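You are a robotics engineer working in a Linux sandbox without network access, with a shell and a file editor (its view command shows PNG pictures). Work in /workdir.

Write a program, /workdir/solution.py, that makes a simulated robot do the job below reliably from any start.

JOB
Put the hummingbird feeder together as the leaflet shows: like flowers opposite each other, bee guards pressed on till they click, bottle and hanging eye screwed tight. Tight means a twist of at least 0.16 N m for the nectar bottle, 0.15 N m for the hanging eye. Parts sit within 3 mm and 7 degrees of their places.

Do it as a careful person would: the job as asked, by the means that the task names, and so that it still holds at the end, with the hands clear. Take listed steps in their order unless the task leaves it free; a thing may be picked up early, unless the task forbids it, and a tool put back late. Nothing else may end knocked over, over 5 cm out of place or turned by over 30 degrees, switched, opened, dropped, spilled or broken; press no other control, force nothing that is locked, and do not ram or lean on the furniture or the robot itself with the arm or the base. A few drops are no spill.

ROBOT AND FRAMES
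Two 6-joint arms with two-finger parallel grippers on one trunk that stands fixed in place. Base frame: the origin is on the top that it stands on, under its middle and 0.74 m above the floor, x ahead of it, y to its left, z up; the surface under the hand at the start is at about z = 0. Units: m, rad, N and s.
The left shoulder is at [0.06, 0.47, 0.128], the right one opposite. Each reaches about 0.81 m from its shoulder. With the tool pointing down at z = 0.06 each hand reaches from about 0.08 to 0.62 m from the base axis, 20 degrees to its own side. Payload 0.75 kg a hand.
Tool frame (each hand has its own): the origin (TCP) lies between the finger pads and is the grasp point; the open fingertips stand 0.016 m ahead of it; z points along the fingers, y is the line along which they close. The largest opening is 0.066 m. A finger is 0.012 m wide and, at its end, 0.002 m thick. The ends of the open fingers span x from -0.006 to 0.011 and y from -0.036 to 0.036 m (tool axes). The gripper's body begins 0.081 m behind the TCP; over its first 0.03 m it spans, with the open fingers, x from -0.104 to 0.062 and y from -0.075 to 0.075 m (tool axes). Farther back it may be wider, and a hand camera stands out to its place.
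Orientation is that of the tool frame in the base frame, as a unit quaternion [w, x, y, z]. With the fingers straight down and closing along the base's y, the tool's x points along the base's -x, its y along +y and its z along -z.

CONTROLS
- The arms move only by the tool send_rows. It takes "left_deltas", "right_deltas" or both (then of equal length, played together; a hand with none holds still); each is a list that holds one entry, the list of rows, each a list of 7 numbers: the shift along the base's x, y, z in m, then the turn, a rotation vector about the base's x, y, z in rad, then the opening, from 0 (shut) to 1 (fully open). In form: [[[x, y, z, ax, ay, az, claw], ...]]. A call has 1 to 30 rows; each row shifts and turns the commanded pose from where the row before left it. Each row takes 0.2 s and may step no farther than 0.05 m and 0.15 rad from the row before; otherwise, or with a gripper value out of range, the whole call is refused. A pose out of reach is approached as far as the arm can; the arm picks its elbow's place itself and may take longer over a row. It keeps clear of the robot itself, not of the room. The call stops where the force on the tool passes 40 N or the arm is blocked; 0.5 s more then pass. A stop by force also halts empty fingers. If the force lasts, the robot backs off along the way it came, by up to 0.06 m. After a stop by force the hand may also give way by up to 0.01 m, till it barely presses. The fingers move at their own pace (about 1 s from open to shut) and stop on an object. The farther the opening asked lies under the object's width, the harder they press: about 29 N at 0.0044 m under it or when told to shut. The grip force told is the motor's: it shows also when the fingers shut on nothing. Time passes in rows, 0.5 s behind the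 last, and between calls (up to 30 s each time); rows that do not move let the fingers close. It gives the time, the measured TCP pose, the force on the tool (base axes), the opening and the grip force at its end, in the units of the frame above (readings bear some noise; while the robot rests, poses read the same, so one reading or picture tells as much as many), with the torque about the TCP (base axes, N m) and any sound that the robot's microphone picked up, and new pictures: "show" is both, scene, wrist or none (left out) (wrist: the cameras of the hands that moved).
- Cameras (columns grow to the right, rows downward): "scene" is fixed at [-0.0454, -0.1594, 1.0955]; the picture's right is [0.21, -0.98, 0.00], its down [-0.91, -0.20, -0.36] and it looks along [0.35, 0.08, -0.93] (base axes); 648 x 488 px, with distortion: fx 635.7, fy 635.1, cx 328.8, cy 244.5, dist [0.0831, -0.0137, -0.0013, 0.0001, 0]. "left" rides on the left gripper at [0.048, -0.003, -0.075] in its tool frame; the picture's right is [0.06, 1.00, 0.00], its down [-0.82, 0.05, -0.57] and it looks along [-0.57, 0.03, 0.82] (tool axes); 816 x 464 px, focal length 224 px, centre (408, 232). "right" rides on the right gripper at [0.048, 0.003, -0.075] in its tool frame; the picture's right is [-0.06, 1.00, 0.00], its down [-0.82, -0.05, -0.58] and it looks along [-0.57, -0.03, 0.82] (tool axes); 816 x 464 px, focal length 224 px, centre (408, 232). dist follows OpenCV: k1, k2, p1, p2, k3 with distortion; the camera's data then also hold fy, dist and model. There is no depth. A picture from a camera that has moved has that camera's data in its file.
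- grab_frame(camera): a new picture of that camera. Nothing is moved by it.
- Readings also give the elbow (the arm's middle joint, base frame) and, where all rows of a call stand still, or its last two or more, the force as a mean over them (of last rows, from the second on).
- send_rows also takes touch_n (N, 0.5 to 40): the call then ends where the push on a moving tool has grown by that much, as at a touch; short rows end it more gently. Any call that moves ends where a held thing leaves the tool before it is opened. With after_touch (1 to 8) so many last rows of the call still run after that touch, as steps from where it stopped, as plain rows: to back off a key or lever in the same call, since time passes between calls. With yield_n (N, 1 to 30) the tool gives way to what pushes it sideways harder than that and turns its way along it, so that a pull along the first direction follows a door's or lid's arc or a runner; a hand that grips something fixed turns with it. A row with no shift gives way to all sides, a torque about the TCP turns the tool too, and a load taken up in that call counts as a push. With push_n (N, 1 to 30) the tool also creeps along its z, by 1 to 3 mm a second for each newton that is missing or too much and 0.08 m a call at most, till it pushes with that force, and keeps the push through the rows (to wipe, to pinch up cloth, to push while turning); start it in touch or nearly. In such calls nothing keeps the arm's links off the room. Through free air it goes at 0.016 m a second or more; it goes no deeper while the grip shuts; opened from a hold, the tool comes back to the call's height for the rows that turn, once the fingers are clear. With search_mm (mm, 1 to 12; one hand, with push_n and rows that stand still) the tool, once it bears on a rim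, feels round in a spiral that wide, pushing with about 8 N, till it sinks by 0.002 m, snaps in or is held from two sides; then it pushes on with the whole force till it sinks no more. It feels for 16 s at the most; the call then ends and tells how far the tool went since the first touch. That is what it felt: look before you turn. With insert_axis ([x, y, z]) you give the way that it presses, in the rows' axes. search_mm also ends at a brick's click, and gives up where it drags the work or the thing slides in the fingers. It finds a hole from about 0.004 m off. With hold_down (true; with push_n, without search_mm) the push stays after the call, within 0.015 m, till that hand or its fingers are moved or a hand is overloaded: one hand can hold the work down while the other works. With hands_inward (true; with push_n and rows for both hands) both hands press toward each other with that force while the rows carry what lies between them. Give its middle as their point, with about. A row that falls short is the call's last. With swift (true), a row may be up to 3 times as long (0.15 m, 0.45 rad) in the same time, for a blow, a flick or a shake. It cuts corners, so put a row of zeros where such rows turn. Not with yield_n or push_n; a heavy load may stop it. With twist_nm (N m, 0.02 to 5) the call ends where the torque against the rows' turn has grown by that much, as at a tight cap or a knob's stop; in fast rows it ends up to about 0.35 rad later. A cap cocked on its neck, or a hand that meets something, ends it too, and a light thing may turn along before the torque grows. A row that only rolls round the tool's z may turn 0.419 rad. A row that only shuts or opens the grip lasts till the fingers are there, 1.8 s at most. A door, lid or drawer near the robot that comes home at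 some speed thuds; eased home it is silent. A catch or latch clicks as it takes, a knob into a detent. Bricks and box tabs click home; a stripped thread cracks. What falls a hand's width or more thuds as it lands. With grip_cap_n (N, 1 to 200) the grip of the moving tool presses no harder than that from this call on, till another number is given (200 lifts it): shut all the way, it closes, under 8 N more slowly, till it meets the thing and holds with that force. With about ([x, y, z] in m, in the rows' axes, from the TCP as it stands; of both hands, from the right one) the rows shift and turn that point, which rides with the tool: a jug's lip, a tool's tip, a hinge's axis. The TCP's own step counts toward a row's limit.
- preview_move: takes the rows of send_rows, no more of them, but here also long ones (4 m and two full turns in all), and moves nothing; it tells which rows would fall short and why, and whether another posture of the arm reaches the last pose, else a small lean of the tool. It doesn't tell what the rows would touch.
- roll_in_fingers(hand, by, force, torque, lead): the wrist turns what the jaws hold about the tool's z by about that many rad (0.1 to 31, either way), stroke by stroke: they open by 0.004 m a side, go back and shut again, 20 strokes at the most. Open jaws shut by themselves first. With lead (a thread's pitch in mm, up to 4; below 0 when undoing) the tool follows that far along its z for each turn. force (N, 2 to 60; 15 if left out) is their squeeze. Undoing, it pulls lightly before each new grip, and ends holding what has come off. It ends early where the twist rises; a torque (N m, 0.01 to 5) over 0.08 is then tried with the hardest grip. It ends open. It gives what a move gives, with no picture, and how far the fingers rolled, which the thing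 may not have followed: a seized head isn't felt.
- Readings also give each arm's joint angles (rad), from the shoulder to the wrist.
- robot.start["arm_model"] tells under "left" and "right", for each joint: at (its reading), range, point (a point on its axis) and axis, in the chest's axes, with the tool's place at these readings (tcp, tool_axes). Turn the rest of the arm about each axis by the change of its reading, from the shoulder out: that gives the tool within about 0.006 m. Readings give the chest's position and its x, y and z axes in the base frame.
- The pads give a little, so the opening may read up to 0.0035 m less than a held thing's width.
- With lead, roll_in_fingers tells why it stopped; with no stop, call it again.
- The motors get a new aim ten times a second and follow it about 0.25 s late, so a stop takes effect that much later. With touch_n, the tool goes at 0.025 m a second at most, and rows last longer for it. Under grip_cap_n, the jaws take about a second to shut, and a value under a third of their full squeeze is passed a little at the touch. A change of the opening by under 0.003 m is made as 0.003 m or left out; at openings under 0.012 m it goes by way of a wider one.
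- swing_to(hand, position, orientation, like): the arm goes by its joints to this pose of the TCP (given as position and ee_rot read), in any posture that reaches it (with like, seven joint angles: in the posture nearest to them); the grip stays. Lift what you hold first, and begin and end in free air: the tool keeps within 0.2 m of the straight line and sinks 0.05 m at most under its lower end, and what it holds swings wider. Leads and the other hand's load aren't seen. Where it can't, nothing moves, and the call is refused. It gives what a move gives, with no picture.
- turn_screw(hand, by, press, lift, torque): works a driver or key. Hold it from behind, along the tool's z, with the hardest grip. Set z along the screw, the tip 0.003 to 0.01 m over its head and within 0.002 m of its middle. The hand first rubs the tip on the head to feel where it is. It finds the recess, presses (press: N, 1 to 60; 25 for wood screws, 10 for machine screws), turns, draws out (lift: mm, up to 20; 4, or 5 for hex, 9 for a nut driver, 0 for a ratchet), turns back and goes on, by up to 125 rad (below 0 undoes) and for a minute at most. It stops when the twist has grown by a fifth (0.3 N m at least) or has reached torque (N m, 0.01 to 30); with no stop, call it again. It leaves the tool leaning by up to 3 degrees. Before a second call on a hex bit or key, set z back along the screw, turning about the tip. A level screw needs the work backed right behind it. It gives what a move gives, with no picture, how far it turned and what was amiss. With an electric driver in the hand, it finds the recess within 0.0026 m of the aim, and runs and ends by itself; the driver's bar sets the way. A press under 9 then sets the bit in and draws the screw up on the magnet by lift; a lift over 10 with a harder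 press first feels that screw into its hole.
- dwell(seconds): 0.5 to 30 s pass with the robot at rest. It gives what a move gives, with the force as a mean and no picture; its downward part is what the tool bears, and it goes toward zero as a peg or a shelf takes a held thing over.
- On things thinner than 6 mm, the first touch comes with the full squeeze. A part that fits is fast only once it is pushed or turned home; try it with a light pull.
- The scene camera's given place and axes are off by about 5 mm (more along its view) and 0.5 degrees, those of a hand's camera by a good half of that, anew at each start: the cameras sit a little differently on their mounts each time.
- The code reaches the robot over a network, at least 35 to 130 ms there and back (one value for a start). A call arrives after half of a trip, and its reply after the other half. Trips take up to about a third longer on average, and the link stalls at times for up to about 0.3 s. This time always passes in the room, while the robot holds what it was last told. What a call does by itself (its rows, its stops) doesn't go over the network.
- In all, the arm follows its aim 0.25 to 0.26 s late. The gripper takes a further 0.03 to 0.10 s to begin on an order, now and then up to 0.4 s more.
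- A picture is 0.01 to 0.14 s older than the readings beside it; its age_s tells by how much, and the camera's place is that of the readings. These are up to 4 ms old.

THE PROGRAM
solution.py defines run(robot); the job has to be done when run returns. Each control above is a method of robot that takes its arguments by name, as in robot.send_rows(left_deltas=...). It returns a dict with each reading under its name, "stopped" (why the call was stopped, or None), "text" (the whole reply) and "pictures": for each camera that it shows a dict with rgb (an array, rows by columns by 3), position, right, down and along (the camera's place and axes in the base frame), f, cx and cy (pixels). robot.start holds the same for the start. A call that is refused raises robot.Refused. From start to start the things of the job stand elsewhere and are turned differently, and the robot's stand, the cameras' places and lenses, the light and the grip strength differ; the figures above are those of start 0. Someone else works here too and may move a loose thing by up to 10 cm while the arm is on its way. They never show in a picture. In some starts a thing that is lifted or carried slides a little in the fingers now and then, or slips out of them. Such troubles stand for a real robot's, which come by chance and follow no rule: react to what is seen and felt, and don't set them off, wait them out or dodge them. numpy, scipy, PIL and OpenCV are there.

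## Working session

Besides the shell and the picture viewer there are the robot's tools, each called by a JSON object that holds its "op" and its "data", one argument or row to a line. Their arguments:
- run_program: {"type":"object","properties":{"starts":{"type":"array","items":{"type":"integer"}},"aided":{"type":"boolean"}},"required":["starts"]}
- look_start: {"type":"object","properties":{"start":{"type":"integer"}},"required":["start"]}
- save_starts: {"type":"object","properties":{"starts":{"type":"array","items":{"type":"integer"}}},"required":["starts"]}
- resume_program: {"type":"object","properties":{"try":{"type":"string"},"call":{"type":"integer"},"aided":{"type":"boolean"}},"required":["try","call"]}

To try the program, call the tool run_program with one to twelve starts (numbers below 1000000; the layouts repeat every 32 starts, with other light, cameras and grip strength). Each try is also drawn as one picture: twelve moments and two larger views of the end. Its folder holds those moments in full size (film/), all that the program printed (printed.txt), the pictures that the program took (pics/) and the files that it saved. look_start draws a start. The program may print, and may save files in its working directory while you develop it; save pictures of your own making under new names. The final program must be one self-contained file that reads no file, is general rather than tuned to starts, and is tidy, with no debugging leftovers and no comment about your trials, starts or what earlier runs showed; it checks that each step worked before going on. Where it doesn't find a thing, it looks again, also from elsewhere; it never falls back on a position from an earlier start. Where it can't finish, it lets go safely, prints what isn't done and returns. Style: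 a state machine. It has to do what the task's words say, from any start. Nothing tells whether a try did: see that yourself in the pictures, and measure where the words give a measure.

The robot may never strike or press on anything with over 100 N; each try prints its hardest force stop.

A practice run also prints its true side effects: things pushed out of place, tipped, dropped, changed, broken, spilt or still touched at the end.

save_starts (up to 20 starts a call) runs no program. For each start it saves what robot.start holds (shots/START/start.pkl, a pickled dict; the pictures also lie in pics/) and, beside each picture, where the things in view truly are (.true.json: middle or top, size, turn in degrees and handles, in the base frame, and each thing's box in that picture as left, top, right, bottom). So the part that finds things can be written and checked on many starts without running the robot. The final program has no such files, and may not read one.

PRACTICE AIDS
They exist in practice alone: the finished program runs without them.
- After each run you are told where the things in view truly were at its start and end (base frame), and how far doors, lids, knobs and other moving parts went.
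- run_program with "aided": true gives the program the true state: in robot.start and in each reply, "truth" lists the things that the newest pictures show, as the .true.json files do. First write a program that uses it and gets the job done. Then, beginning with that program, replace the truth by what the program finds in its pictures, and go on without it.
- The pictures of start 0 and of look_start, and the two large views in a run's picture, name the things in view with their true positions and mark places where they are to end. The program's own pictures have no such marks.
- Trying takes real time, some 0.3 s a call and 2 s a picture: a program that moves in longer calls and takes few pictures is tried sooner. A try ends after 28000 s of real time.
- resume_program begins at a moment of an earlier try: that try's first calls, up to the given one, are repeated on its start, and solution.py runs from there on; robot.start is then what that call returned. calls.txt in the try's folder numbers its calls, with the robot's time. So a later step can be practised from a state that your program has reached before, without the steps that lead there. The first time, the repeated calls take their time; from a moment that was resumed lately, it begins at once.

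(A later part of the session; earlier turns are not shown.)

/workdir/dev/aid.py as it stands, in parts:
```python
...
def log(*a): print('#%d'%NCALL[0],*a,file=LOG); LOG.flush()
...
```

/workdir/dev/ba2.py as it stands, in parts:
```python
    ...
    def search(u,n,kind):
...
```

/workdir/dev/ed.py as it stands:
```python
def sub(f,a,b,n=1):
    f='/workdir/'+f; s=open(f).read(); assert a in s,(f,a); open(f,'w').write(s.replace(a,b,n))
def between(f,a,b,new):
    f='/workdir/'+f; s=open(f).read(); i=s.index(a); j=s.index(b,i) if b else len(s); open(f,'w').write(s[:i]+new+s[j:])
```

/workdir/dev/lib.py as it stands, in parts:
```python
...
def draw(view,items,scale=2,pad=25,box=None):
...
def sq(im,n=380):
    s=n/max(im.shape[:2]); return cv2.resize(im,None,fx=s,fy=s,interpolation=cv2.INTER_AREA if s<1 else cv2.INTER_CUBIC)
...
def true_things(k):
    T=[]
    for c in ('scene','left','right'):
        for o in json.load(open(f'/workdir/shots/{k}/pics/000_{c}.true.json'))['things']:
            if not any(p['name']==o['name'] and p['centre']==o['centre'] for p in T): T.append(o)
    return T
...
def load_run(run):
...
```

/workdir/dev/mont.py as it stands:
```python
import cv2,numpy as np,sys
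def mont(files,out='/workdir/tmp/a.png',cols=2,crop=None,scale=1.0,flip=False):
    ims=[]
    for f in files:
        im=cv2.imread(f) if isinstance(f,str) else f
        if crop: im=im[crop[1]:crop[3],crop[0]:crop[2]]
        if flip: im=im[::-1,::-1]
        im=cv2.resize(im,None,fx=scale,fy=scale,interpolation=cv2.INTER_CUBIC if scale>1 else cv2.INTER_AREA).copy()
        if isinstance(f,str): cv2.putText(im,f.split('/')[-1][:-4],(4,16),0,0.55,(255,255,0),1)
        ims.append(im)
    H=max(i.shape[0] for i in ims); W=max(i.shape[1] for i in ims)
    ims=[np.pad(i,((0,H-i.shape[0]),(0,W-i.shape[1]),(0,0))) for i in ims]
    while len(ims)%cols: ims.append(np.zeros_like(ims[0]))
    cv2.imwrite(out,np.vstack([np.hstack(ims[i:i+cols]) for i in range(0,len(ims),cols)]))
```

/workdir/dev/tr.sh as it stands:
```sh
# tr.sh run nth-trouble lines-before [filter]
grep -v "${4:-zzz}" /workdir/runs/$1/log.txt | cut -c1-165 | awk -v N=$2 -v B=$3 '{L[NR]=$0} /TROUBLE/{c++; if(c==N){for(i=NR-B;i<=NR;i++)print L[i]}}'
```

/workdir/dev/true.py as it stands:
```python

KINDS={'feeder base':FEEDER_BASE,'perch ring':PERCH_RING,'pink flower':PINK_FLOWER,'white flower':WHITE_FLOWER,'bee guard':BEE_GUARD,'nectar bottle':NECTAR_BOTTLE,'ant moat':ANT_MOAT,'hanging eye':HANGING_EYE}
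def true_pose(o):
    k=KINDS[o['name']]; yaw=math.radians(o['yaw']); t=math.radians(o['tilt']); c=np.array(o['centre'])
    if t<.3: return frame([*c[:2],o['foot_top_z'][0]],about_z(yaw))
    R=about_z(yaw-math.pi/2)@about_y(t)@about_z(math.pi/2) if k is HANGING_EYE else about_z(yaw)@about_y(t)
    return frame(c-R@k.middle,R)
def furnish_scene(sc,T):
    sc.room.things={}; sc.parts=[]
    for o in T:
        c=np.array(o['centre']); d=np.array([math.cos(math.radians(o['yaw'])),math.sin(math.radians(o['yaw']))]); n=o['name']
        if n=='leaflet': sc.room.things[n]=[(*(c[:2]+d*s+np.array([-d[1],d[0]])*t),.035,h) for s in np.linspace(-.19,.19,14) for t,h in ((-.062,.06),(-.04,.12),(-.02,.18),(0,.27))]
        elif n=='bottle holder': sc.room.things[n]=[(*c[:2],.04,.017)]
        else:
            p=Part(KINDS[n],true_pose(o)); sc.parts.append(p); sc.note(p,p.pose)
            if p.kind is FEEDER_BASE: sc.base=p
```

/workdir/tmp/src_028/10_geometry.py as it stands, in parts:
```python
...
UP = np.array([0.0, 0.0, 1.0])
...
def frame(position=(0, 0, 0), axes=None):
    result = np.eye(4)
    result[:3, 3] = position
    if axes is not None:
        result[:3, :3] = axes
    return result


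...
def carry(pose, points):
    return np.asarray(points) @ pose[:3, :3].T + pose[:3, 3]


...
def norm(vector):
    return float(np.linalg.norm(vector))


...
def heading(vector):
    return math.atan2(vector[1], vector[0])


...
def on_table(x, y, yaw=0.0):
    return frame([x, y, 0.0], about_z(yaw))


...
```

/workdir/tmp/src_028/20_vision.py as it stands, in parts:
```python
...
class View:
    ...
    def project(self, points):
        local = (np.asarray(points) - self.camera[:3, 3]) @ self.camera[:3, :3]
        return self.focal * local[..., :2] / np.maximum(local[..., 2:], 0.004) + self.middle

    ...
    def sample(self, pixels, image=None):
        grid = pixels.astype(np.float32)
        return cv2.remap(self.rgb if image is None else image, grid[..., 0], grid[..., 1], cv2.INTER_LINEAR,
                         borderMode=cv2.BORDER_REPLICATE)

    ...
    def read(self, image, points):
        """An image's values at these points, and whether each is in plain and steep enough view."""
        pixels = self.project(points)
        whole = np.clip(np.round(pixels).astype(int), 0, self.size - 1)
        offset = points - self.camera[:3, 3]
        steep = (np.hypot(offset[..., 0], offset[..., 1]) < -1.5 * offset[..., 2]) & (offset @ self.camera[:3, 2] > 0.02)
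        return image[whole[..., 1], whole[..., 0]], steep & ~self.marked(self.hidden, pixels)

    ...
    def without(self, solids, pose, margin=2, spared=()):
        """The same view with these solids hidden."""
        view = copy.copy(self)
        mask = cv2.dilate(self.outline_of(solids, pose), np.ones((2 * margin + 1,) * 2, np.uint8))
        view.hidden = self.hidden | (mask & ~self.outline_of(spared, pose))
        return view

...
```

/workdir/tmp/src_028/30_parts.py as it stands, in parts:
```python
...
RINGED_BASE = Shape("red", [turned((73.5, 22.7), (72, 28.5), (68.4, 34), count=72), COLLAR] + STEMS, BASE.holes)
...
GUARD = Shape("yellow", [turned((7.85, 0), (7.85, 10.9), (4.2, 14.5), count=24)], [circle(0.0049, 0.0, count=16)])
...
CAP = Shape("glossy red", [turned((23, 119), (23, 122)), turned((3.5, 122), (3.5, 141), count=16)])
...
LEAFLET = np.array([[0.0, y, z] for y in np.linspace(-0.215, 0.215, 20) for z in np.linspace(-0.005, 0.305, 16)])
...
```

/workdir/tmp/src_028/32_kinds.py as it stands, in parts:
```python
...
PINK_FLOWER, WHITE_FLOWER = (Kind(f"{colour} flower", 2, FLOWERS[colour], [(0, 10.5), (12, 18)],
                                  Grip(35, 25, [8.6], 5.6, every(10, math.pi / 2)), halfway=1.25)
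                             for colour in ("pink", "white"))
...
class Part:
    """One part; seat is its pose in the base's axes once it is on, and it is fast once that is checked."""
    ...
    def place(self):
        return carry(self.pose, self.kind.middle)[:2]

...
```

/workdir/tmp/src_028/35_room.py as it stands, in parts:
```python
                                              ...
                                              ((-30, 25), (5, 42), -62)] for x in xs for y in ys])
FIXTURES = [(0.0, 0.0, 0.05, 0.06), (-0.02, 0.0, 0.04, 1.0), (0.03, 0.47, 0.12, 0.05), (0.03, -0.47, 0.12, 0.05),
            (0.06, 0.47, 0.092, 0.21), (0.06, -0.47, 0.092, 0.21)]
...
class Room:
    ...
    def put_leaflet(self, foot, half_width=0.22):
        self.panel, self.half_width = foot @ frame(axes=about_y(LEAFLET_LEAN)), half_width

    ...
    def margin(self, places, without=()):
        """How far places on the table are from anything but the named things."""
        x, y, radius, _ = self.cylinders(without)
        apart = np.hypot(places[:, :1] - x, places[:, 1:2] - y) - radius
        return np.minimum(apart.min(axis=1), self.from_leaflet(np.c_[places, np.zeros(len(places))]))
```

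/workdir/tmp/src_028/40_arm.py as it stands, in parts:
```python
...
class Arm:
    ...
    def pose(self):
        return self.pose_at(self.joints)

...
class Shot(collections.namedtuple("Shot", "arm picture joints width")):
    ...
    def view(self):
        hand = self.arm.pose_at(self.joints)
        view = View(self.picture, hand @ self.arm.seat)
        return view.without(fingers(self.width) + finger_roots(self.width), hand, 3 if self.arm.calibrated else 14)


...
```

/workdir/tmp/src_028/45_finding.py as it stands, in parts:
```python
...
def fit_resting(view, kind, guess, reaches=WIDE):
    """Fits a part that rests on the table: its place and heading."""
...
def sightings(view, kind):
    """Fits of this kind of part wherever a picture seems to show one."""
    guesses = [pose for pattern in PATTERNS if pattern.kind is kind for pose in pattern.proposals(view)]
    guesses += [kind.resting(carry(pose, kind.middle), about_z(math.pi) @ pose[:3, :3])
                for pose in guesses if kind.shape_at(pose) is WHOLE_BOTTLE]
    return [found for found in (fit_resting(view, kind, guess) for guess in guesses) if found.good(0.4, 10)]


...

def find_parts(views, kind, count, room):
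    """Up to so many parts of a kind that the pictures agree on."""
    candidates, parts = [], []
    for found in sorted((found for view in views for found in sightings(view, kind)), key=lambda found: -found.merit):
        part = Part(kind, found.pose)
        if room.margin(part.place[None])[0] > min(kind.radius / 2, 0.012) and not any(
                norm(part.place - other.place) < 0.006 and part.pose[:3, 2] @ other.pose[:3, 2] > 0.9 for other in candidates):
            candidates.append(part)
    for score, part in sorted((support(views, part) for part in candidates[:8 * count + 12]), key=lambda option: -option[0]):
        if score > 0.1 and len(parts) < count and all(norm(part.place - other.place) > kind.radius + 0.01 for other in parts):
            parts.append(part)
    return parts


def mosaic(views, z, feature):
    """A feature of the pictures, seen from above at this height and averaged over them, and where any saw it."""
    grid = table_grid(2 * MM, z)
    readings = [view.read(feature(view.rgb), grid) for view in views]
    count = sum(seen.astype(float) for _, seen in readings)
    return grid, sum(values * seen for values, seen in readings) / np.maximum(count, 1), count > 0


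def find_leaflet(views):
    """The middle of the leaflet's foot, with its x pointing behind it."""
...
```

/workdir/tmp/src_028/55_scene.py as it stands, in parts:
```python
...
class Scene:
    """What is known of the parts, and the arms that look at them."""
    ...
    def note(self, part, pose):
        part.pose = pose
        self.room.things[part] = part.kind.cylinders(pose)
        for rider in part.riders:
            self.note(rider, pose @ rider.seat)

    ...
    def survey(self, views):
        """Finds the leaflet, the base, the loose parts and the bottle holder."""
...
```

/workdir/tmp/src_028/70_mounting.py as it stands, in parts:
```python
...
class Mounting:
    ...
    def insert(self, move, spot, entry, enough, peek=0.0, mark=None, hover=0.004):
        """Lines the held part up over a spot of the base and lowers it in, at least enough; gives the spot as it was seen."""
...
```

```bash
cd /workdir; for s in 100 109; do grep -E "survey|TROUBLE|TAKE (base|hang|ant)" runs/028_start$s/log.txt | sed -n '/hanging eye is not/,$p' | cut -c1-150; done; for a in "98 1 7" "98 2 7" "105 1 9" "105 2 9" "100 1 12" "100 3 9" "123 2 12" "127 1 6" ; do set -- $a; echo "== $a"; bash dev/tr.sh 028_start$1 $2 $3 "bear\|head pan"; done
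```

```text
#691 TROUBLE the hanging eye is not where it was
#721 survey bas(481 -403) han(154 505)
#721 TROUBLE neither hand can take the hanging eye
#750 survey bas(477 -398)
#754 survey bas(476 -400)
#780 survey bas(476 -400) han(148 -510)
#780 TROUBLE neither hand can take the hanging eye
#809 survey bas(477 -399)
#813 survey bas(476 -400)
#839 survey bas(476 -400) han(150 433)
#839 TROUBLE neither hand can take the hanging eye
#868 survey bas(483 -402)
#872 survey bas(483 -402)
#898 survey bas(483 -402)
#898 TAKE base right score 2.5 [ 483.2 -402.2] -> [ 335. -315.    0.] tilts 0 0
#914 TROUBLE no loose hanging eye is to be seen
#944 survey bas(291 -291)
#948 survey bas(291 -291)
#974 survey bas(291 -291)
#974 TAKE base right score 3.1 [ 291.4 -291.9] -> [ 290. -120.    0.] tilts 0 0
#976 TAKE base right score 3.2 [ 261.3 -269.9] -> [ 260. -105.    0.] tilts 0 0
#994 TROUBLE no loose hanging eye is to be seen
#1024 survey bas(257 -103)
#1028 survey bas(254 -112)
#1054 survey bas(254 -112) han(154 510)
#1054 TROUBLE neither hand can take the hanging eye
#463 TROUBLE the hanging eye is not where it was
#493 survey bas(238 -91)
#503 TROUBLE the fingers do not hold the hanging eye rightly
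#533 survey bas(239 -92)
#541 TROUBLE the hanging eye is not where it was
#571 survey bas(238 -92) han(155 510)
#571 TROUBLE neither hand can take the hanging eye
#600 survey bas(235 -89)
#604 survey bas(235 -89)
#630 survey bas(235 -89)
#630 TAKE base right score 2.4 [235.7 -89.6] -> [  80. -165.    0.] tilts 0 0
#647 TROUBLE no loose hanging eye is to be seen
#677 survey bas(81 -166) han(153 508)
#677 TROUBLE neither hand can take the hanging eye
#706 survey bas(81 -166)
#710 survey bas(79 -165)
== 98 1 7
#204      fit ivory 0.00/113 [0. 0. 0.] [0. 0. 0.]
#204      fit ivory 0.00/116 [0. 0. 0.] [0. 0. 0.]
#204      fit ivory 0.78/160 [-3.5  1.3 -0. ] [-0.  -0.  -6.7]
#204      fit ivory 0.23/60 [6.4 0.9 0.1] [0.  0.  3.2]
#204      fit ivory 0.13/93 [6.  3.  0.1] [ 0.   0.  -6.7]
#204      fit ivory 0.28/145 [-0.3  2.8  0.1] [ 0.   0.  -8.8]
#204      fit ivory 0.10/89 [ 1.8 -0.2  0. ] [ 0.   0.  -3.7]
#204 TROUBLE the white flower is not where it was
== 98 2 7
#471     settled 1 [1.8 0.8 1.8]
#474      fit glass 0.41/201 [-0.2  0.6 -4.6] [ 1.   1.2 -0.4]
#474   held [-1.3 -1.   5.5] w 0.0562 24.7 T(353 -195 z21 yaw75 tilt91)
#477      fit glass 0.17/204 [-0.9  0.   0.6] [ 1.5  2.4 -0. ]
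#478     down 1 [  2.    4.4 -18.1] short -0.4 9.9
#479   let go [ 316.2 -269.    -0.7] [-1.7 -6.8  1.8]
#482      fit cap 0.14/65 [ 1.3  3.2 -0.9] [ 0.   0.  -0.5]
#482 TROUBLE the bottle is not where it was
== 105 1 9
#323      fit glass 0.28/137 [ 3.  11.4 -0.3] [ -0.   0. -22.]
#323      fit glass 0.23/142 [ -5.1 -10.7  -0.1] [ -0.   -0.  -16.4]
#323      fit glass 0.21/195 [6.6 6.3 0.2] [ 0.  -0.   3.7]
#323      fit glass 0.31/110 [ -6.1 -10.5   0. ] [-0.  -0.  -8.9]
#323      fit glass 0.73/175 [-0.  -6.4 -0.8] [0.1 0.1 2.9]
#323      fit glass 0.17/103 [-2.  -7.3  0. ] [-0.   0.  -1.8]
#323      fit glass 0.28/135 [21.2 11.7 -0.1] [  0.    0.  -12.5]
#323      fit glass 0.17/181 [-9.2  1.2  0. ] [ 0.  -0.   8.2]
#323      fit glass 0.22/119 [-2.   5.1 -0. ] [-0.   0.  -5.3]
#323 TROUBLE the bottle is not where it was
== 105 2 9
#356      fit glass 0.64/263 [ 0.2 -0.2 -1.3] [0. 0. 0.]
#356   seen [461.6 -59.4] T(453 -53 z-11 yaw57 tilt91)
#359     settled 3 [ 0.1 -0.1 -2.5]
#363      fit glass 0.33/251 [ 0.6  0.3 -4.4] [-1.1 -1.7  0. ]
#363   held [ 0.2  0.2 -4.2] w 0.0561 32.8 T(453 -54 z15 yaw57 tilt91)
#366      fit glass 0.29/251 [-0.5 -0.4  0.3] [ 0.   0.7 -0.1]
#369     down 3 [  1.1  -0.1 -15.4] short 1.0 21.7
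#370   let go [ 303.8 -285.6    0.9] [ 9.6 -0.6  1.8]
#373      fit cap 0.34/68 [-0.4 -2.   0.1] [-0.  -0.  -0.5]
#373 TROUBLE the bottle is not where it was
== 100 1 12
#180      fit pink 0.64/122 [0.1 0.6 1.6] [ 0.  -0.  -0.2]
#180   seen [394.7 107.6] T(403 108 z0 yaw132 tilt0)
#181     settled 1 [0.6 0.8 0.3]
#185      fit pink 0.82/123 [ 2.7  1.4 -0.3] [-0.7  0.9 -0.2]
#185   held [-0.1  0.8  0. ] w 0.0342 22.7 T(406 106 z26 yaw131 tilt0)
#188      fit pink 0.88/125 [-0.4  0.9  0.2] [-0.  -0.1  0.1]
#188      fit base 0.88/187 [ 0.3 -1.4 -1.1] [ 0.3  0.1 -0.1]
#188      fit spout 0.42/12 [1. 2. 0.]
#189     settled 1 [-0.6  0.7  1.7]
#190     down 1 [ -0.5   0.3 -13.9] short -0.3 6.1
#191      fit pink 0.87/121 [ 0.9 -2.3 -0.3] [ 0.3  0.5 -0.8]
#191     slipped True [-2.3 -0.2 -0.7] 1
#192 TROUBLE the pink flower has slipped in the fingers
== 100 3 9
#579      fit green 0.96/130 [-0.1 -0.2 -1. ] [-0.   0.  -4.2]
#579   seen [ 350.5 -300.7] T(356 -301 z0 yaw-92 tilt0)
#581      fit green 0.85/159 [-0.4 -0.1 -0.6] [-0.   0.  -2.1]
#581   seen [ 350.2 -300.8] T(356 -301 z0 yaw-92 tilt0)
#582     settled 1 [ 0.7 -0.3  0.7]
#586      fit green 0.80/152 [-0.7 -0.2 -3.4] [ 0.2  2.9 -0. ]
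#586   held [ 1.1 -0.2  2.1] w 0.0546 13.0 T(357 -303 z26 yaw-91 tilt0)
#588      fit green 0.88/152 [-0.7  0.4  4.2] [ 1.1  2.  -0.1]
#588      fit cap 0.14/94 [-0.5 -2.4  1.4] [ 0. -0.  0.]
#588 TROUBLE the bottle is not where it was
== 123 2 12
#502      fit black 0.71/105 [-1.6 -1.1 -0.4] [ 0.  -0.  -1.1]
#502   seen [ 307.7 -247.1] T(308 -248 z0 yaw-143 tilt0)
#503     settled 1 [-0.7 -0.  -0.6]
#507      fit dim 0.97/132 [ 1.1  0.5 -0.3] [ 1.5 -2.5  0.1]
#507   held [-2.3 -0.2 -1.1] w 0.0218 33.3 T(309 -248 z26 yaw-143 tilt0)
#509      fit dim 0.95/131 [0.1 0.1 0.3] [-0.1  0.5 -0. ]
#509      fit green 0.74/124 [-4.  -0.7  1.2] [0. 0. 0.]
#509      fit stud 0.90/21 [1.4 0.4 0. ] [ 0. -0. -0.]
#511     settled 2 [-0.3 -0.3  0.2]
#513     down 2 [-0.3 -0.9 -9. ] short -0.8 1.6
#514      fit dim 0.79/125 [-3.1 -1.3 -1. ] [-1.2  2.8  0.2]
#514     slipped True [-3.3 -0.1  1. ] 3
#515 TROUBLE the hanging eye has slipped in the fingers
== 127 1 6
#184   seen [244.4 175.2] T(243 178 z0 yaw135 tilt0)
#185     settled 1 [ 0.3 -0.6  0.4]
#189      fit ivory 0.91/102 [-0.2  1.6 -2.1] [-0.3 -0.1  0.3]
#189   held [-0.7  0.5  1.8] w 0.0342 23.9 T(244 179 z28 yaw136 tilt1)
#191      fit ivory 0.91/102 [ 0.4 -0.1 -0.2] [-0.5 -0.3  0.1]
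#191      fit base 1.00/21 [ 1.8 -1.2  2.9] [-0.  -0.   0.6]
#191 TROUBLE the base is not where it was
```

```bash
cd /workdir; grep -v "head pan" runs/028_start100/log.txt | awk '/#192 TROUBLE/{f=1} f' | grep -E "survey|TROUBLE|TAKE|let go|seen|!|down" | head -16 | cut -c1-190; cd dev; export OMP_NUM_THREADS=1; cat > t1.py <<'E'
from lib import *
ims=[]
for run,n in (('028_start98',482),('028_start105',373),('028_start100',588),('028_start127',191)):
    sc,d,shot=load_run(run); f=[f for f in d['FITS'] if f[0]==n]; f=next(x for x in f if 'red' in x[1]); v=shot(n).view()
    ims.append(sq(draw(v,[(CAP if f[1]!='red' else RINGED_BASE,f[2])],3,pad=40),400))
    if f[1]!='red':
        u=v.project(carry(f[2],UP*.122)); print(run,v.sample(u+np.array([[[-15,0],[15,0],[0,15],[0,-15],[-45,0],[45,0]]])).round().astype(int).tolist())
mont(ims,cols=2)
E
python3 t1.py
```

```text
#192 TROUBLE the pink flower has slipped in the fingers
#198     down 2 [ -2.6  -2.8 -22.1] short 0.3 -1.7
#199   let go [395.6 105.8   1.9] [ -8.9 -16.   -3.5]
#231 survey bas(484 -390) bot(90 -218 lying) ant(348 -302) pin(398 101) bee(343 -121) bee(428 -108) bee(337 -358) bee(236 -355) han(281 -196 lying)
#239 survey bas(483 -390) bot(90 -218 lying) ant(349 -300) pin(398 101) bee(343 -121) bee(428 -108) bee(337 -358) bee(236 -355) han(281 -196 lying)
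#265 survey bas(483 -390) bot(90 -218 lying) ant(349 -300) pin(398 100) bee(343 -121) bee(428 -108) bee(337 -358) bee(236 -355) han(281 -196 lying)
#265 TAKE pink flower right score 3.1 [398.7 100.4] -> [ 459.8 -344.7   55. ] tilts 24 24
#268   seen [396.  104.3] T(404 105 z0 yaw132 tilt0)
#270   seen [396.  104.4] T(404 105 z0 yaw132 tilt0)
#283     down 1 [ -0.5  -0.1 -12.4] short -0.4 6.4
#285     down 1 [ -0.1   0.1 -11.6] short -0.0 5.6
#285   let go [ 459.7 -343.5   32.4] [2.  2.4 5.6]
#288 TAKE bottle right score 6.3 [  90.1 -218.5] -> [ 270.4 -123.9   29. ] tilts 30 30
#290   seen [  91.1 -220.6] T(95 -215 z-1 yaw86 tilt91)
#292   seen [  90.8 -217. ] T(95 -215 z-1 yaw86 tilt91)
#294   seen [  91.  -218.2] T(95 -215 z-1 yaw86 tilt91)
028_start98 [[[104, 70, 64], [132, 112, 112], [135, 107, 99], [94, 61, 56], [237, 227, 213], [236, 226, 212]]]
028_start105 [[[197, 182, 166], [137, 113, 99], [156, 141, 127], [140, 113, 98], [167, 128, 95], [256, 233, 201]]]
028_start100 [[[218, 58, 51], [214, 57, 49], [187, 48, 41], [218, 61, 54], [150, 52, 44], [180, 130, 108]]]
```

View /workdir/tmp/a.png

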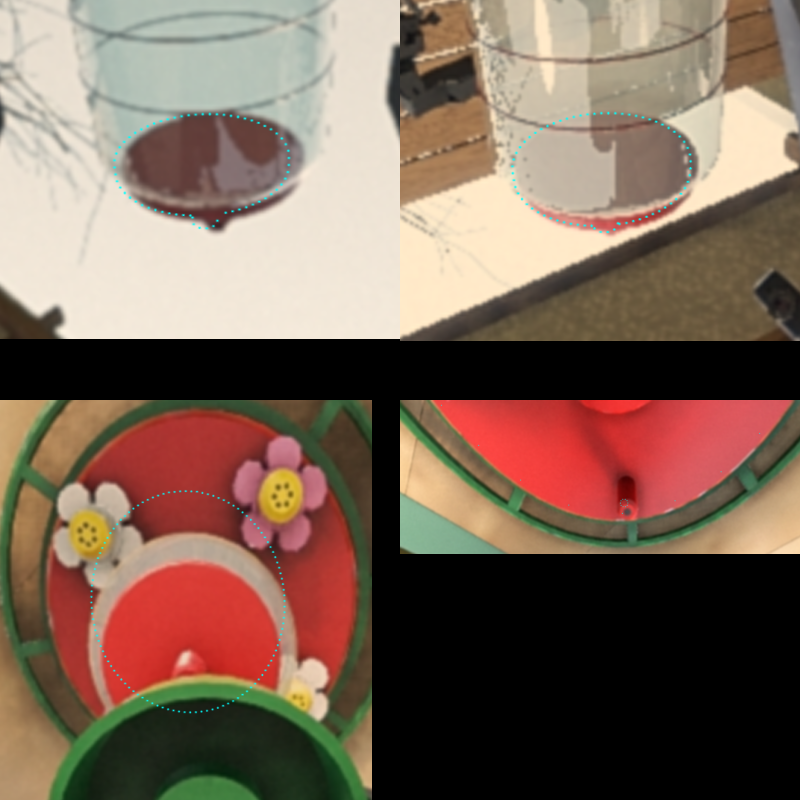

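```bash
cd /workdir; grep -E "survey|TROUBLE|TAKE" runs/028_start100/log.txt | head -22 | cut -c1-200; grep -E "^#5[4-7][0-9] " runs/028_start100/log.txt | grep -E "let go|ON|bear 9" | cut -c1-130 | tail -5; cd dev; export OMP_NUM_THREADS=1; cat > t1.py <<'E'
from lib import *
ims=[]
for run,ns,p in (('028_start100',range(692,721),[.154,.505,0.01]),('028_start100',range(755,780),[.148,-.510,0.01]),('028_start100',range(200,265),[.617,-.304,0.01])):
    sc,d,shot=load_run(run); p=np.array(p); V=[shot(n).view() for n in ns if n in d['SHOTS']]; V=[v for v in V if v.read(v.hidden,p[None])[1][0]]; print(len(V))
    for v in sorted(V,key=lambda v:norm(v.camera[:2,3]-p[:2]))[:2]:
        u=v.project(p); ims.append(sq(draw(v,[(GUARD,frame(p))],3,box=np.clip(np.r_[u-60,u+60],0,None)),330))
mont(ims,cols=3)
E
python3 t1.py
```

```text
#64 survey bas(218 -2) per(237 301) bot(89 -218 lying) ant(348 -301) pin(397 104) whi(366 -48) whi(190 -175) bee(343 -121) bee(428 -108) bee(336 -358) bee(232 -356) han(279 -195 lying)
#73 survey bas(218 -1) per(237 301) bot(89 -218 lying) ant(349 -301) pin(397 104) whi(190 -175) whi(366 -48) bee(343 -121) bee(428 -108) bee(336 -358) bee(232 -356) han(279 -195 lying)
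#99 survey bas(218 -1) per(236 301) bot(89 -218 lying) ant(349 -301) pin(397 104) whi(366 -48) whi(190 -175) bee(343 -121) bee(429 -108) bee(336 -358) bee(232 -356) han(279 -196 lying)
#99 TAKE perch ring left score 4.0 [236.8 301.1] -> [219.   -1.9  32.5] tilts 0 0
#118 TAKE base right score 1.6 [221.4  -1.4] -> [ 485. -390.    0.] tilts 0 0
#137 TAKE white flower right score 4.8 [ 190.6 -175.2] -> [ 531.2 -366.6   55. ] tilts 0 0
#155 TAKE white flower right score 4.6 [366.5 -48.8] -> [ 439.8 -414.9   55. ] tilts 0 0
#175 TAKE pink flower right score 3.1 [397. 104.] -> [ 508.1 -434.6   55. ] tilts 24 24
#192 TROUBLE the pink flower has slipped in the fingers
#231 survey bas(484 -390) bot(90 -218 lying) ant(348 -302) pin(398 101) bee(343 -121) bee(428 -108) bee(337 -358) bee(236 -355) han(281 -196 lying)
#239 survey bas(483 -390) bot(90 -218 lying) ant(349 -300) pin(398 101) bee(343 -121) bee(428 -108) bee(337 -358) bee(236 -355) han(281 -196 lying)
#265 survey bas(483 -390) bot(90 -218 lying) ant(349 -300) pin(398 100) bee(343 -121) bee(428 -108) bee(337 -358) bee(236 -355) han(281 -196 lying)
#265 TAKE pink flower right score 3.1 [398.7 100.4] -> [ 459.8 -344.7   55. ] tilts 24 24
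#288 TAKE bottle right score 6.3 [  90.1 -218.5] -> [ 270.4 -123.9   29. ] tilts 30 30
#306 TROUBLE no loose pink flower or white flower is to be seen
#336 survey bas(486 -390) bot(199 -126 lying) ant(347 -302) bee(343 -122) bee(428 -109) bee(337 -359) bee(233 -356) han(279 -196 lying)
#344 survey bas(483 -390) bot(199 -126 lying) ant(350 -300) pin(605 -300) bee(428 -109) bee(343 -122) bee(337 -359) bee(233 -356) han(279 -196 lying)
#344 TAKE pink flower right score 4.2 [ 605.4 -300.7] -> [ 507.9 -436.6   55. ] tilts 0 0
#364 TAKE bee guard right score 4.4 [ 233.2 -356.2] -> [ 528.5 -366.3   55. ] tilts 0 0
#392 TAKE bee guard right score 4.8 [ 337.5 -359.7] -> [ 459.2 -345.7   55. ] tilts 0 0
#419 TAKE bee guard right score 4.8 [ 343.7 -122.4] -> [ 508.  -436.4   55. ] tilts 0 0
#447 TAKE bee guard right score 4.6 [ 428.7 -109.3] -> [ 436.1 -416.5   55. ] tilts 0 0
#544     bear 9 [ 480.2 -394.6  133.3] roll -2.70 lag -0.000 [ 5.3  0.6 21.8] 0.03 0.0558
#545     bear 9 [ 484.8 -400.6  131. ] roll 0.28 lag 2.419 [-2.5 -1.3  1.1] -0.14 0.0559
#574   let go [ 481.2 -400.2   28.6] [-12.8  -2.3  -1.6]
#577   ON bottle T(481 -398 z34 yaw-35 tilt0) T(481 -398 z0 yaw63 tilt0)
4
2
8
```

View /workdir/tmp/a.png

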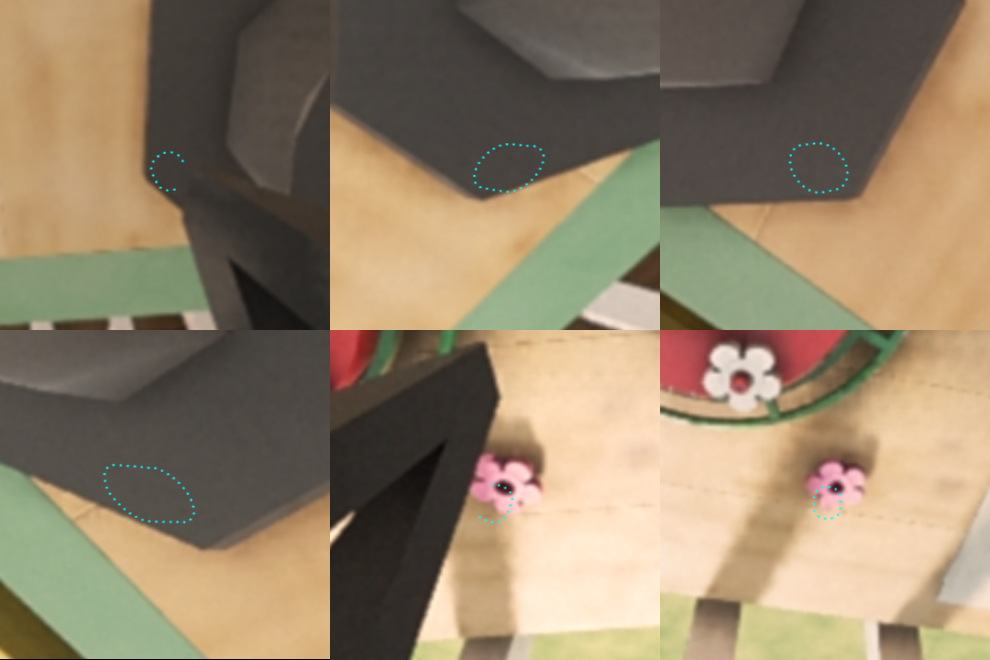

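```bash
cd /workdir/dev; export OMP_NUM_THREADS=1; cat > t1.py <<'E'
from lib import *
sc,d,shot=load_run('028_start100'); N=sorted(d['SHOTS']); p=np.array([.612,-.302,.008])
V0=[shot(n).view() for n in N[:12]]; foot=find_leaflet(V0); sc.room.put_leaflet(foot); print('leaflet',foot[:2,3],math.degrees(heading(foot[:3,0])),'margin',sc.room.margin(p[None,:2]))
print([o for n in N[:12] for o in d['SHOTS'][n]['truth'] if o['name']=='leaflet'][:1])
for n in N[:12]+[n for n in N if 200<n<266]:
    v=shot(n).view(); w=v.without([LEAFLET],sc.room.panel,4)
    if v.read(v.hidden,p[None])[1][0]:
        f=fit_resting(w,PINK_FLOWER,frame([*p[:2],0])); S=[s for s in sightings(w,PINK_FLOWER) if norm(s.pose[:2,3]-p[:2])<.03]
        print(n,v.camera[:3,3].round(2),w.read(w.hidden,p[None])[1][0],'%.2f/%d'%(f.agreement,f.points),f.pose[:2,3],[(round(s.agreement,2),s.pose[:2,3].round(3).tolist()) for s in S],v.sample(v.project(p+[[[.01,0,0],[-.01,0,0]]])).round().tolist())
E
python3 t1.py
```

```text
leaflet [0.516 0.   ] -2.0 margin [0.0785]
[{'name': 'leaflet', 'centre': [0.619, 0.0, 0.133], 'size': [0.42, 0.193, 0.265], 'yaw': -90.0, 'tilt': 0, 'foot_top_z': [0.0, 0.265]}]
17 [ 0.23 -0.37  0.29] True 0.57/70 [ 0.6065 -0.2966] [(0.56, [0.606, -0.296])] [[[216.0, 165.0, 167.0], [202.0, 136.0, 151.0]]]
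19 [ 0.38 -0.36  0.29] True 0.47/40 [ 0.6081 -0.3005] [(0.57, [0.609, -0.3])] [[[235.0, 172.0, 175.0], [222.0, 147.0, 157.0]]]
21 [ 0.22 -0.27  0.29] True 0.21/39 [ 0.6139 -0.3   ] [] [[[215.0, 182.0, 172.0], [206.0, 154.0, 159.0]]]
221 [ 0.21 -0.39  0.29] True 0.68/80 [ 0.6053 -0.2974] [(0.68, [0.605, -0.297])] [[[215.0, 164.0, 172.0], [192.0, 130.0, 148.0]]]
223 [ 0.38 -0.36  0.29] True 0.58/38 [ 0.6078 -0.3001] [(0.61, [0.608, -0.3])] [[[248.0, 186.0, 197.0], [249.0, 178.0, 197.0]]]
225 [ 0.23 -0.24  0.29] True 0.00/37 [ 0.612 -0.302] [] [[[241.0, 213.0, 197.0], [244.0, 198.0, 190.0]]]
227 [ 0.33 -0.11  0.29] True 0.24/38 [ 0.6154 -0.3095] [] [[[243.0, 184.0, 181.0], [221.0, 141.0, 149.0]]]
237 [ 0.35 -0.3   0.26] True 0.35/40 [ 0.6125 -0.2965] [] [[[250.0, 202.0, 193.0], [225.0, 158.0, 166.0]]]
239 [ 0.42 -0.19  0.26] True 0.27/15 [ 0.6051 -0.3096] [(0.4, [0.608, -0.308])] [[[262.0, 198.0, 203.0], [251.0, 173.0, 188.0]]]
257 [ 0.37 -0.37  0.29] True 0.64/36 [ 0.6069 -0.3003] [(0.62, [0.608, -0.301])] [[[243.0, 178.0, 188.0], [236.0, 160.0, 177.0]]]
259 [ 0.21 -0.25  0.29] True 0.00/38 [ 0.612 -0.302] [] [[[233.0, 191.0, 178.0], [250.0, 202.0, 195.0]]]
```

```bash
cd /workdir; cat dev/sv2.py; cat > tmp/p.py <<'E'
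import sys; sys.path.insert(0,'/workdir/dev')
from ed import *
F='src/45_finding.py'
between(F,"def find_parts(","def mosaic(",'''def find_parts(views, kind, count, room):
    """The likeliest parts of a kind, up to so many, each with the support that the pictures give it."""
    candidates, parts = [], []
    for found in sorted((found for view in views for found in sightings(view, kind)), key=lambda found: -found.merit):
        part = Part(kind, found.pose)
        if room.margin(part.place[None])[0] > min(kind.radius / 2, 0.012) and not any(
                norm(part.place - other.place) < 0.006 and part.pose[:3, 2] @ other.pose[:3, 2] > 0.9 for other in candidates):
            candidates.append(part)
    for score, part in sorted((support(views, part) for part in candidates[:8 * count + 12]), key=lambda option: -option[0]):
        if len(parts) < count and all(norm(part.place - other.place) > kind.radius + 0.01 for _, other in parts):
            parts.append((score, part))
    return parts


''')
sub('src/35_room.py',"(0.03, 0.47, 0.12, 0.05), (0.03, -0.47, 0.12, 0.05)","(0.05, 0.47, 0.125, 0.04), (0.05, -0.47, 0.125, 0.04)")
E
python3 tmp/p.py; cd dev; cat > sv3.py <<'E'
from lib import *
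import lib,re
_fp=find_parts
for run in sys.argv[1:]:
    sc,d,shot=load_run(run); N=sorted(d['SHOTS']); T=true_things(int(run.split('start')[1])%32); out=[]
    N=[n for n in N if n<26][:12]; V=[shot(n).view() for n in N]
    l=next(l for l in open(f'/workdir/runs/{run}/log.txt') if 'survey bas' in l); x,y=map(float,re.search(r'bas\((.*?)\)',l)[1].split()); sc.note(sc.base,on_table(x/1000,y/1000))
    def fp(views,kind,count,room):
        P=_fp(views,kind,count+1,room); s=[]
        for sco,p in P:
            ok=any(KINDS.get(o['name']) is kind and norm(np.array(o['centre'][:2])-p.place)<.025 for o in T); s.append(('%.2f' if ok else '(%.2f)')%sco)
        out.append(kind.name.split()[0][:3]+' '+' '.join(s)); return [p for sco,p in P[:count] if sco>.1]
    lib.find_parts=fp; Scene.find_riders=lambda s,v:0
    sc.survey(V); print(run[9:],' | '.join(out),flush=True)
E
export OMP_NUM_THREADS=1; cd ../runs; R=($(ls -d 028_start* 027_start{1,3,17,20,22,26,28,27})); cd ../dev; (timeout 560 python3 sv3.py ${R[@]:0:10} > ../tmp/d0.txt 2>&1 & timeout 560 python3 sv3.py ${R[@]:10} > ../tmp/d1.txt 2>&1; wait); cat ../tmp/d0.txt ../tmp/d1.txt
```

```text
from lib import *
import time
for run in sys.argv[1:]:
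    sc,d,shot=load_run(run); ns=sorted(d['SHOTS']); T={}
    first=[n for n in ns[:14] if d['SHOTS'][n]['side']=='left'][:6]+[n for n in ns[:12] if d['SHOTS'][n]['side']=='right'][:6]
    for n in first:
        for o in d['SHOTS'][n]['truth'] or []: T[(o['name'],round(o['centre'][0],2),round(o['centre'][1],2))]=o
    b=[o for o in T.values() if o['name']=='feeder base'][0]; sc.note(sc.base,true_pose(b))
    sc.survey([shot(n).view() for n in first]); out=[]
    for p in sc.parts:
        e=min(norm(p.place-o['centre'][:2]) for o in T.values() if KINDS.get(o['name']) is p.kind)
        if e>.008: out.append((p.kind.name,round(e*1000),p.upright))
    h=[o for o in T.values() if o['name']=='bottle holder'][0]
    print(run,'missing',sc.missing(*LOOSE_KINDS),out,'holder',round(norm(np.array(sc.room.things['holder'][0][:2])-h['centre'][:2])*1000),[p.upright for p in sc.loose(NECTAR_BOTTLE,BEE_GUARD)],flush=True)
1 per 1.04 | bot (-0.04) | ant 1.50 | pin 1.11 0.98 | whi 1.27 0.72 | bee 1.42 1.17 0.58 0.30 | han 0.85 (0.03)
17 per 0.96 | bot 0.66 | ant 0.14 | pin 1.65 1.09 | whi 1.86 1.17 (-0.18) | bee 1.72 1.23 1.04 0.86 | han 0.74
20 per 0.94 | bot 0.56 (0.02) | ant 0.87 | pin 1.01 0.47 | whi 1.17 0.80 | bee 1.47 0.65 0.12 | han 1.24
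22 per 0.76 | bot 0.86 (0.03) | ant 0.80 | pin 0.76 0.64 | whi 1.35 1.15 (-0.05) | bee 1.25 1.24 0.60 0.14 | han 1.07
26 per 0.87 | bot 0.74 | ant 0.88 | pin 0.59 0.15 | whi 1.33 0.64 | bee 1.71 1.43 1.33 | han 0.63 (0.10)
27 per 0.85 | bot 0.49 (-0.13) | ant 1.18 | pin 1.57 0.68 | whi 1.04 (-0.21) (-0.28) | bee 1.97 1.35 1.21 | han 0.84
28 per 0.92 | bot 0.44 (-0.38) | ant 1.07 (0.04) | pin 0.49 | whi 1.30 0.48 (-0.15) | bee 1.52 0.97 0.81 | han 0.79
3 per 0.45 | bot 1.40 | ant 0.89 | pin 1.17 0.81 | whi 0.73 0.18 | bee 1.61 0.85 | han 0.62 (0.00)
100 per 0.93 | bot  | ant 1.42 | pin 1.29 0.08 | whi 1.99 1.09 (0.23) | bee 2.81 1.87 1.37 0.61 | han 0.56
103 per 0.69 | bot (0.02) (-0.10) | ant 0.79 | pin 1.11 0.68 | whi 1.44 1.01 (-0.15) | bee 1.04 1.01 0.73 | han 0.77
105 per 1.26 | bot 1.15 (-0.21) | ant 1.39 (-0.43) | pin 1.10 0.58 | whi 1.03 0.98 | bee 1.95 1.37 1.34 0.96 | han 1.73 (0.00)
106 per 0.93 | bot 0.49 (-0.08) | ant 0.70 | pin 0.48 0.33 | whi 0.15 0.07 (-0.05) | bee 1.25 0.68 0.65 0.50 | han 0.81 (0.03)
107 per 0.71 | bot 0.77 (0.00) | ant 1.86 | pin 1.32 0.81 | whi 1.56 0.89 | bee 1.54 1.45 0.81 | han 1.54
109 per 1.14 | bot 0.52 | ant 1.40 | pin 1.11 | whi 1.41 0.69 | bee 2.08 1.92 | han 1.57 (-0.61)
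110 per 0.99 | bot 0.44 (-0.21) | ant 1.03 | pin 0.75 -0.01 | whi 1.26 1.02 (0.14) | bee 1.70 0.91 0.33 | han 0.64 (0.05)
114 per 1.20 | bot  | ant 1.75 | pin 0.87 0.01 | whi 1.56 1.41 | bee 1.92 1.41 1.31 0.60 | han 0.62 (-0.28)
121 per 1.22 | bot 0.93 (-0.14) | ant 0.44 | pin 1.25 1.13 | whi 1.51 1.22 | bee 2.17 1.59 1.44 1.32 | han 1.29 (0.02)
123 per 0.93 | bot 0.59 | ant 1.12 | pin 1.63 0.66 | whi 1.09 | bee 1.91 1.40 1.38 | han 0.85
127 per 0.90 | bot 0.91 (-0.22) | ant 0.87 | pin 1.14 0.82 | whi 1.61 1.05 | bee 1.98 1.88 1.58 0.85 | han 1.11 (0.07)
98 per 0.87 | bot 0.70 (0.00) | ant  | pin 1.12 0.78 | whi 1.40 0.42 | bee 1.09 1.08 0.19 (-0.19) | han 1.12 (-0.23)
```

```bash
cd /workdir; for f in runs/02[2-8]_start*/log.txt; do awk -v R=$(echo $f | cut -d/ -f2) '/TAKE/{t=$3$4} / down /{d=$0; sub(/.*short/,"",d)} /slipped (True|False)/{s=$0; sub(/.*slipped/,"",s); if (s !~ /False \[ ?-?[01]\.[0-9]? +-?[01]\.[0-9]? +-?[0-2]\.[0-9]? ?\] [0-4]$/) print R,$1,t,s,"short",d}' $f; done | cut -c1-120
```

```text
022_start32 #326 beeguard  True [-4.9 -0.1  0.7] 26 short  -3.9 4.2
022_start45 #488 hangingeye  False [-0.8 -0.7  2.4] 6 short  2.4 5.1
022_start49 #353 beeguard  True [-4.3 -0.2  0. ] 24 short  0.6 6.1
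022_start49 #413 beeguard  True [-4.9 -0.5  0.1] 24 short  2.1 16.7
022_start49 #467 beeguard  True [ 1.9 -0.4 -1.9] 12 short  9.3 19.9
022_start49 #556 beeguard  True [ 4.2  1.  -2.5] 36 short  9.8 22.7
022_start49 #643 beeguard  True [ 3.5 -0.2 -2.8] 24 short  9.3 21.7
022_start49 #711 beeguard  False [-2.1 -0.2 -1.4] 0 short  9.5 25.9
022_start60 #528 hangingeye  False [-2.6  0.6  0.3] 4 short  -0.7 10.1
022_start67 #265 beeguard  True [-6.1  0.1 -0.6] 34 short  1.9 16.3
023_start37 #571 beeguard  True [ 2.3 -1.1 -0. ] 0 short  6.3 20.7
023_start37 #936 beeguard  True [2.5 1.3 0. ] 0 short  6.3 14.7
024_start2 #234 whiteflower  True [ 1.3 -0.1 -2.8] 2 short  0.6 9.2
024_start2 #297 whiteflower  True [-2.9  0.1 -2.8] 23 short  0.8 7.3
024_start4 #688 hangingeye  False [-2.   0.7  0.5] 2 short  -1.8 12.9
025_start16 #583 hangingeye  False [-2.3  0.5  1.2] 1 short  5.9 18.2
025_start18 #375 bottleright  False [-2.1 -0.   0.3] 1 short  0.2 9.4
025_start23 #329 pinkflower  True [ 0.4  0.1 -3.2] 3 short  9.3 20.7
026_start25 #557 hangingeye  False [-3.  -0.1  1.2] 3 short  0.6 4.1
026_start26 #356 bottleright  True [-0.4  0.   3.6] 0 short  3.4 12.7
026_start3 #561 hangingeye  False [-2.   0.3  0.7] 2 short  1.1 8.5
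026_start30 #471 bottleright  False [-2.   0.1  0.2] 1 short  -0.6 5.5
026_start31 #632 hangingeye  False [-2.4 -0.3  0.7] 4 short  2.2 11.1
026_start31 #649 hangingeye  True [-2.9  0.2  2.1] 1 short  5.4 17.2
028_start100 #191 pinkflower  True [-2.3 -0.2 -0.7] 1 short  -0.3 6.1
028_start100 #519 bottleright  False [-1.8  0.   3.6] 2 short  1.9 15.6
028_start123 #514 hangingeye  True [-3.3 -0.1  1. ] 3 short  -0.8 1.6
028_start98 #630 antmoat  False [-0.7 -0.1 -2.3] 6 short  -0.4 5.3
```

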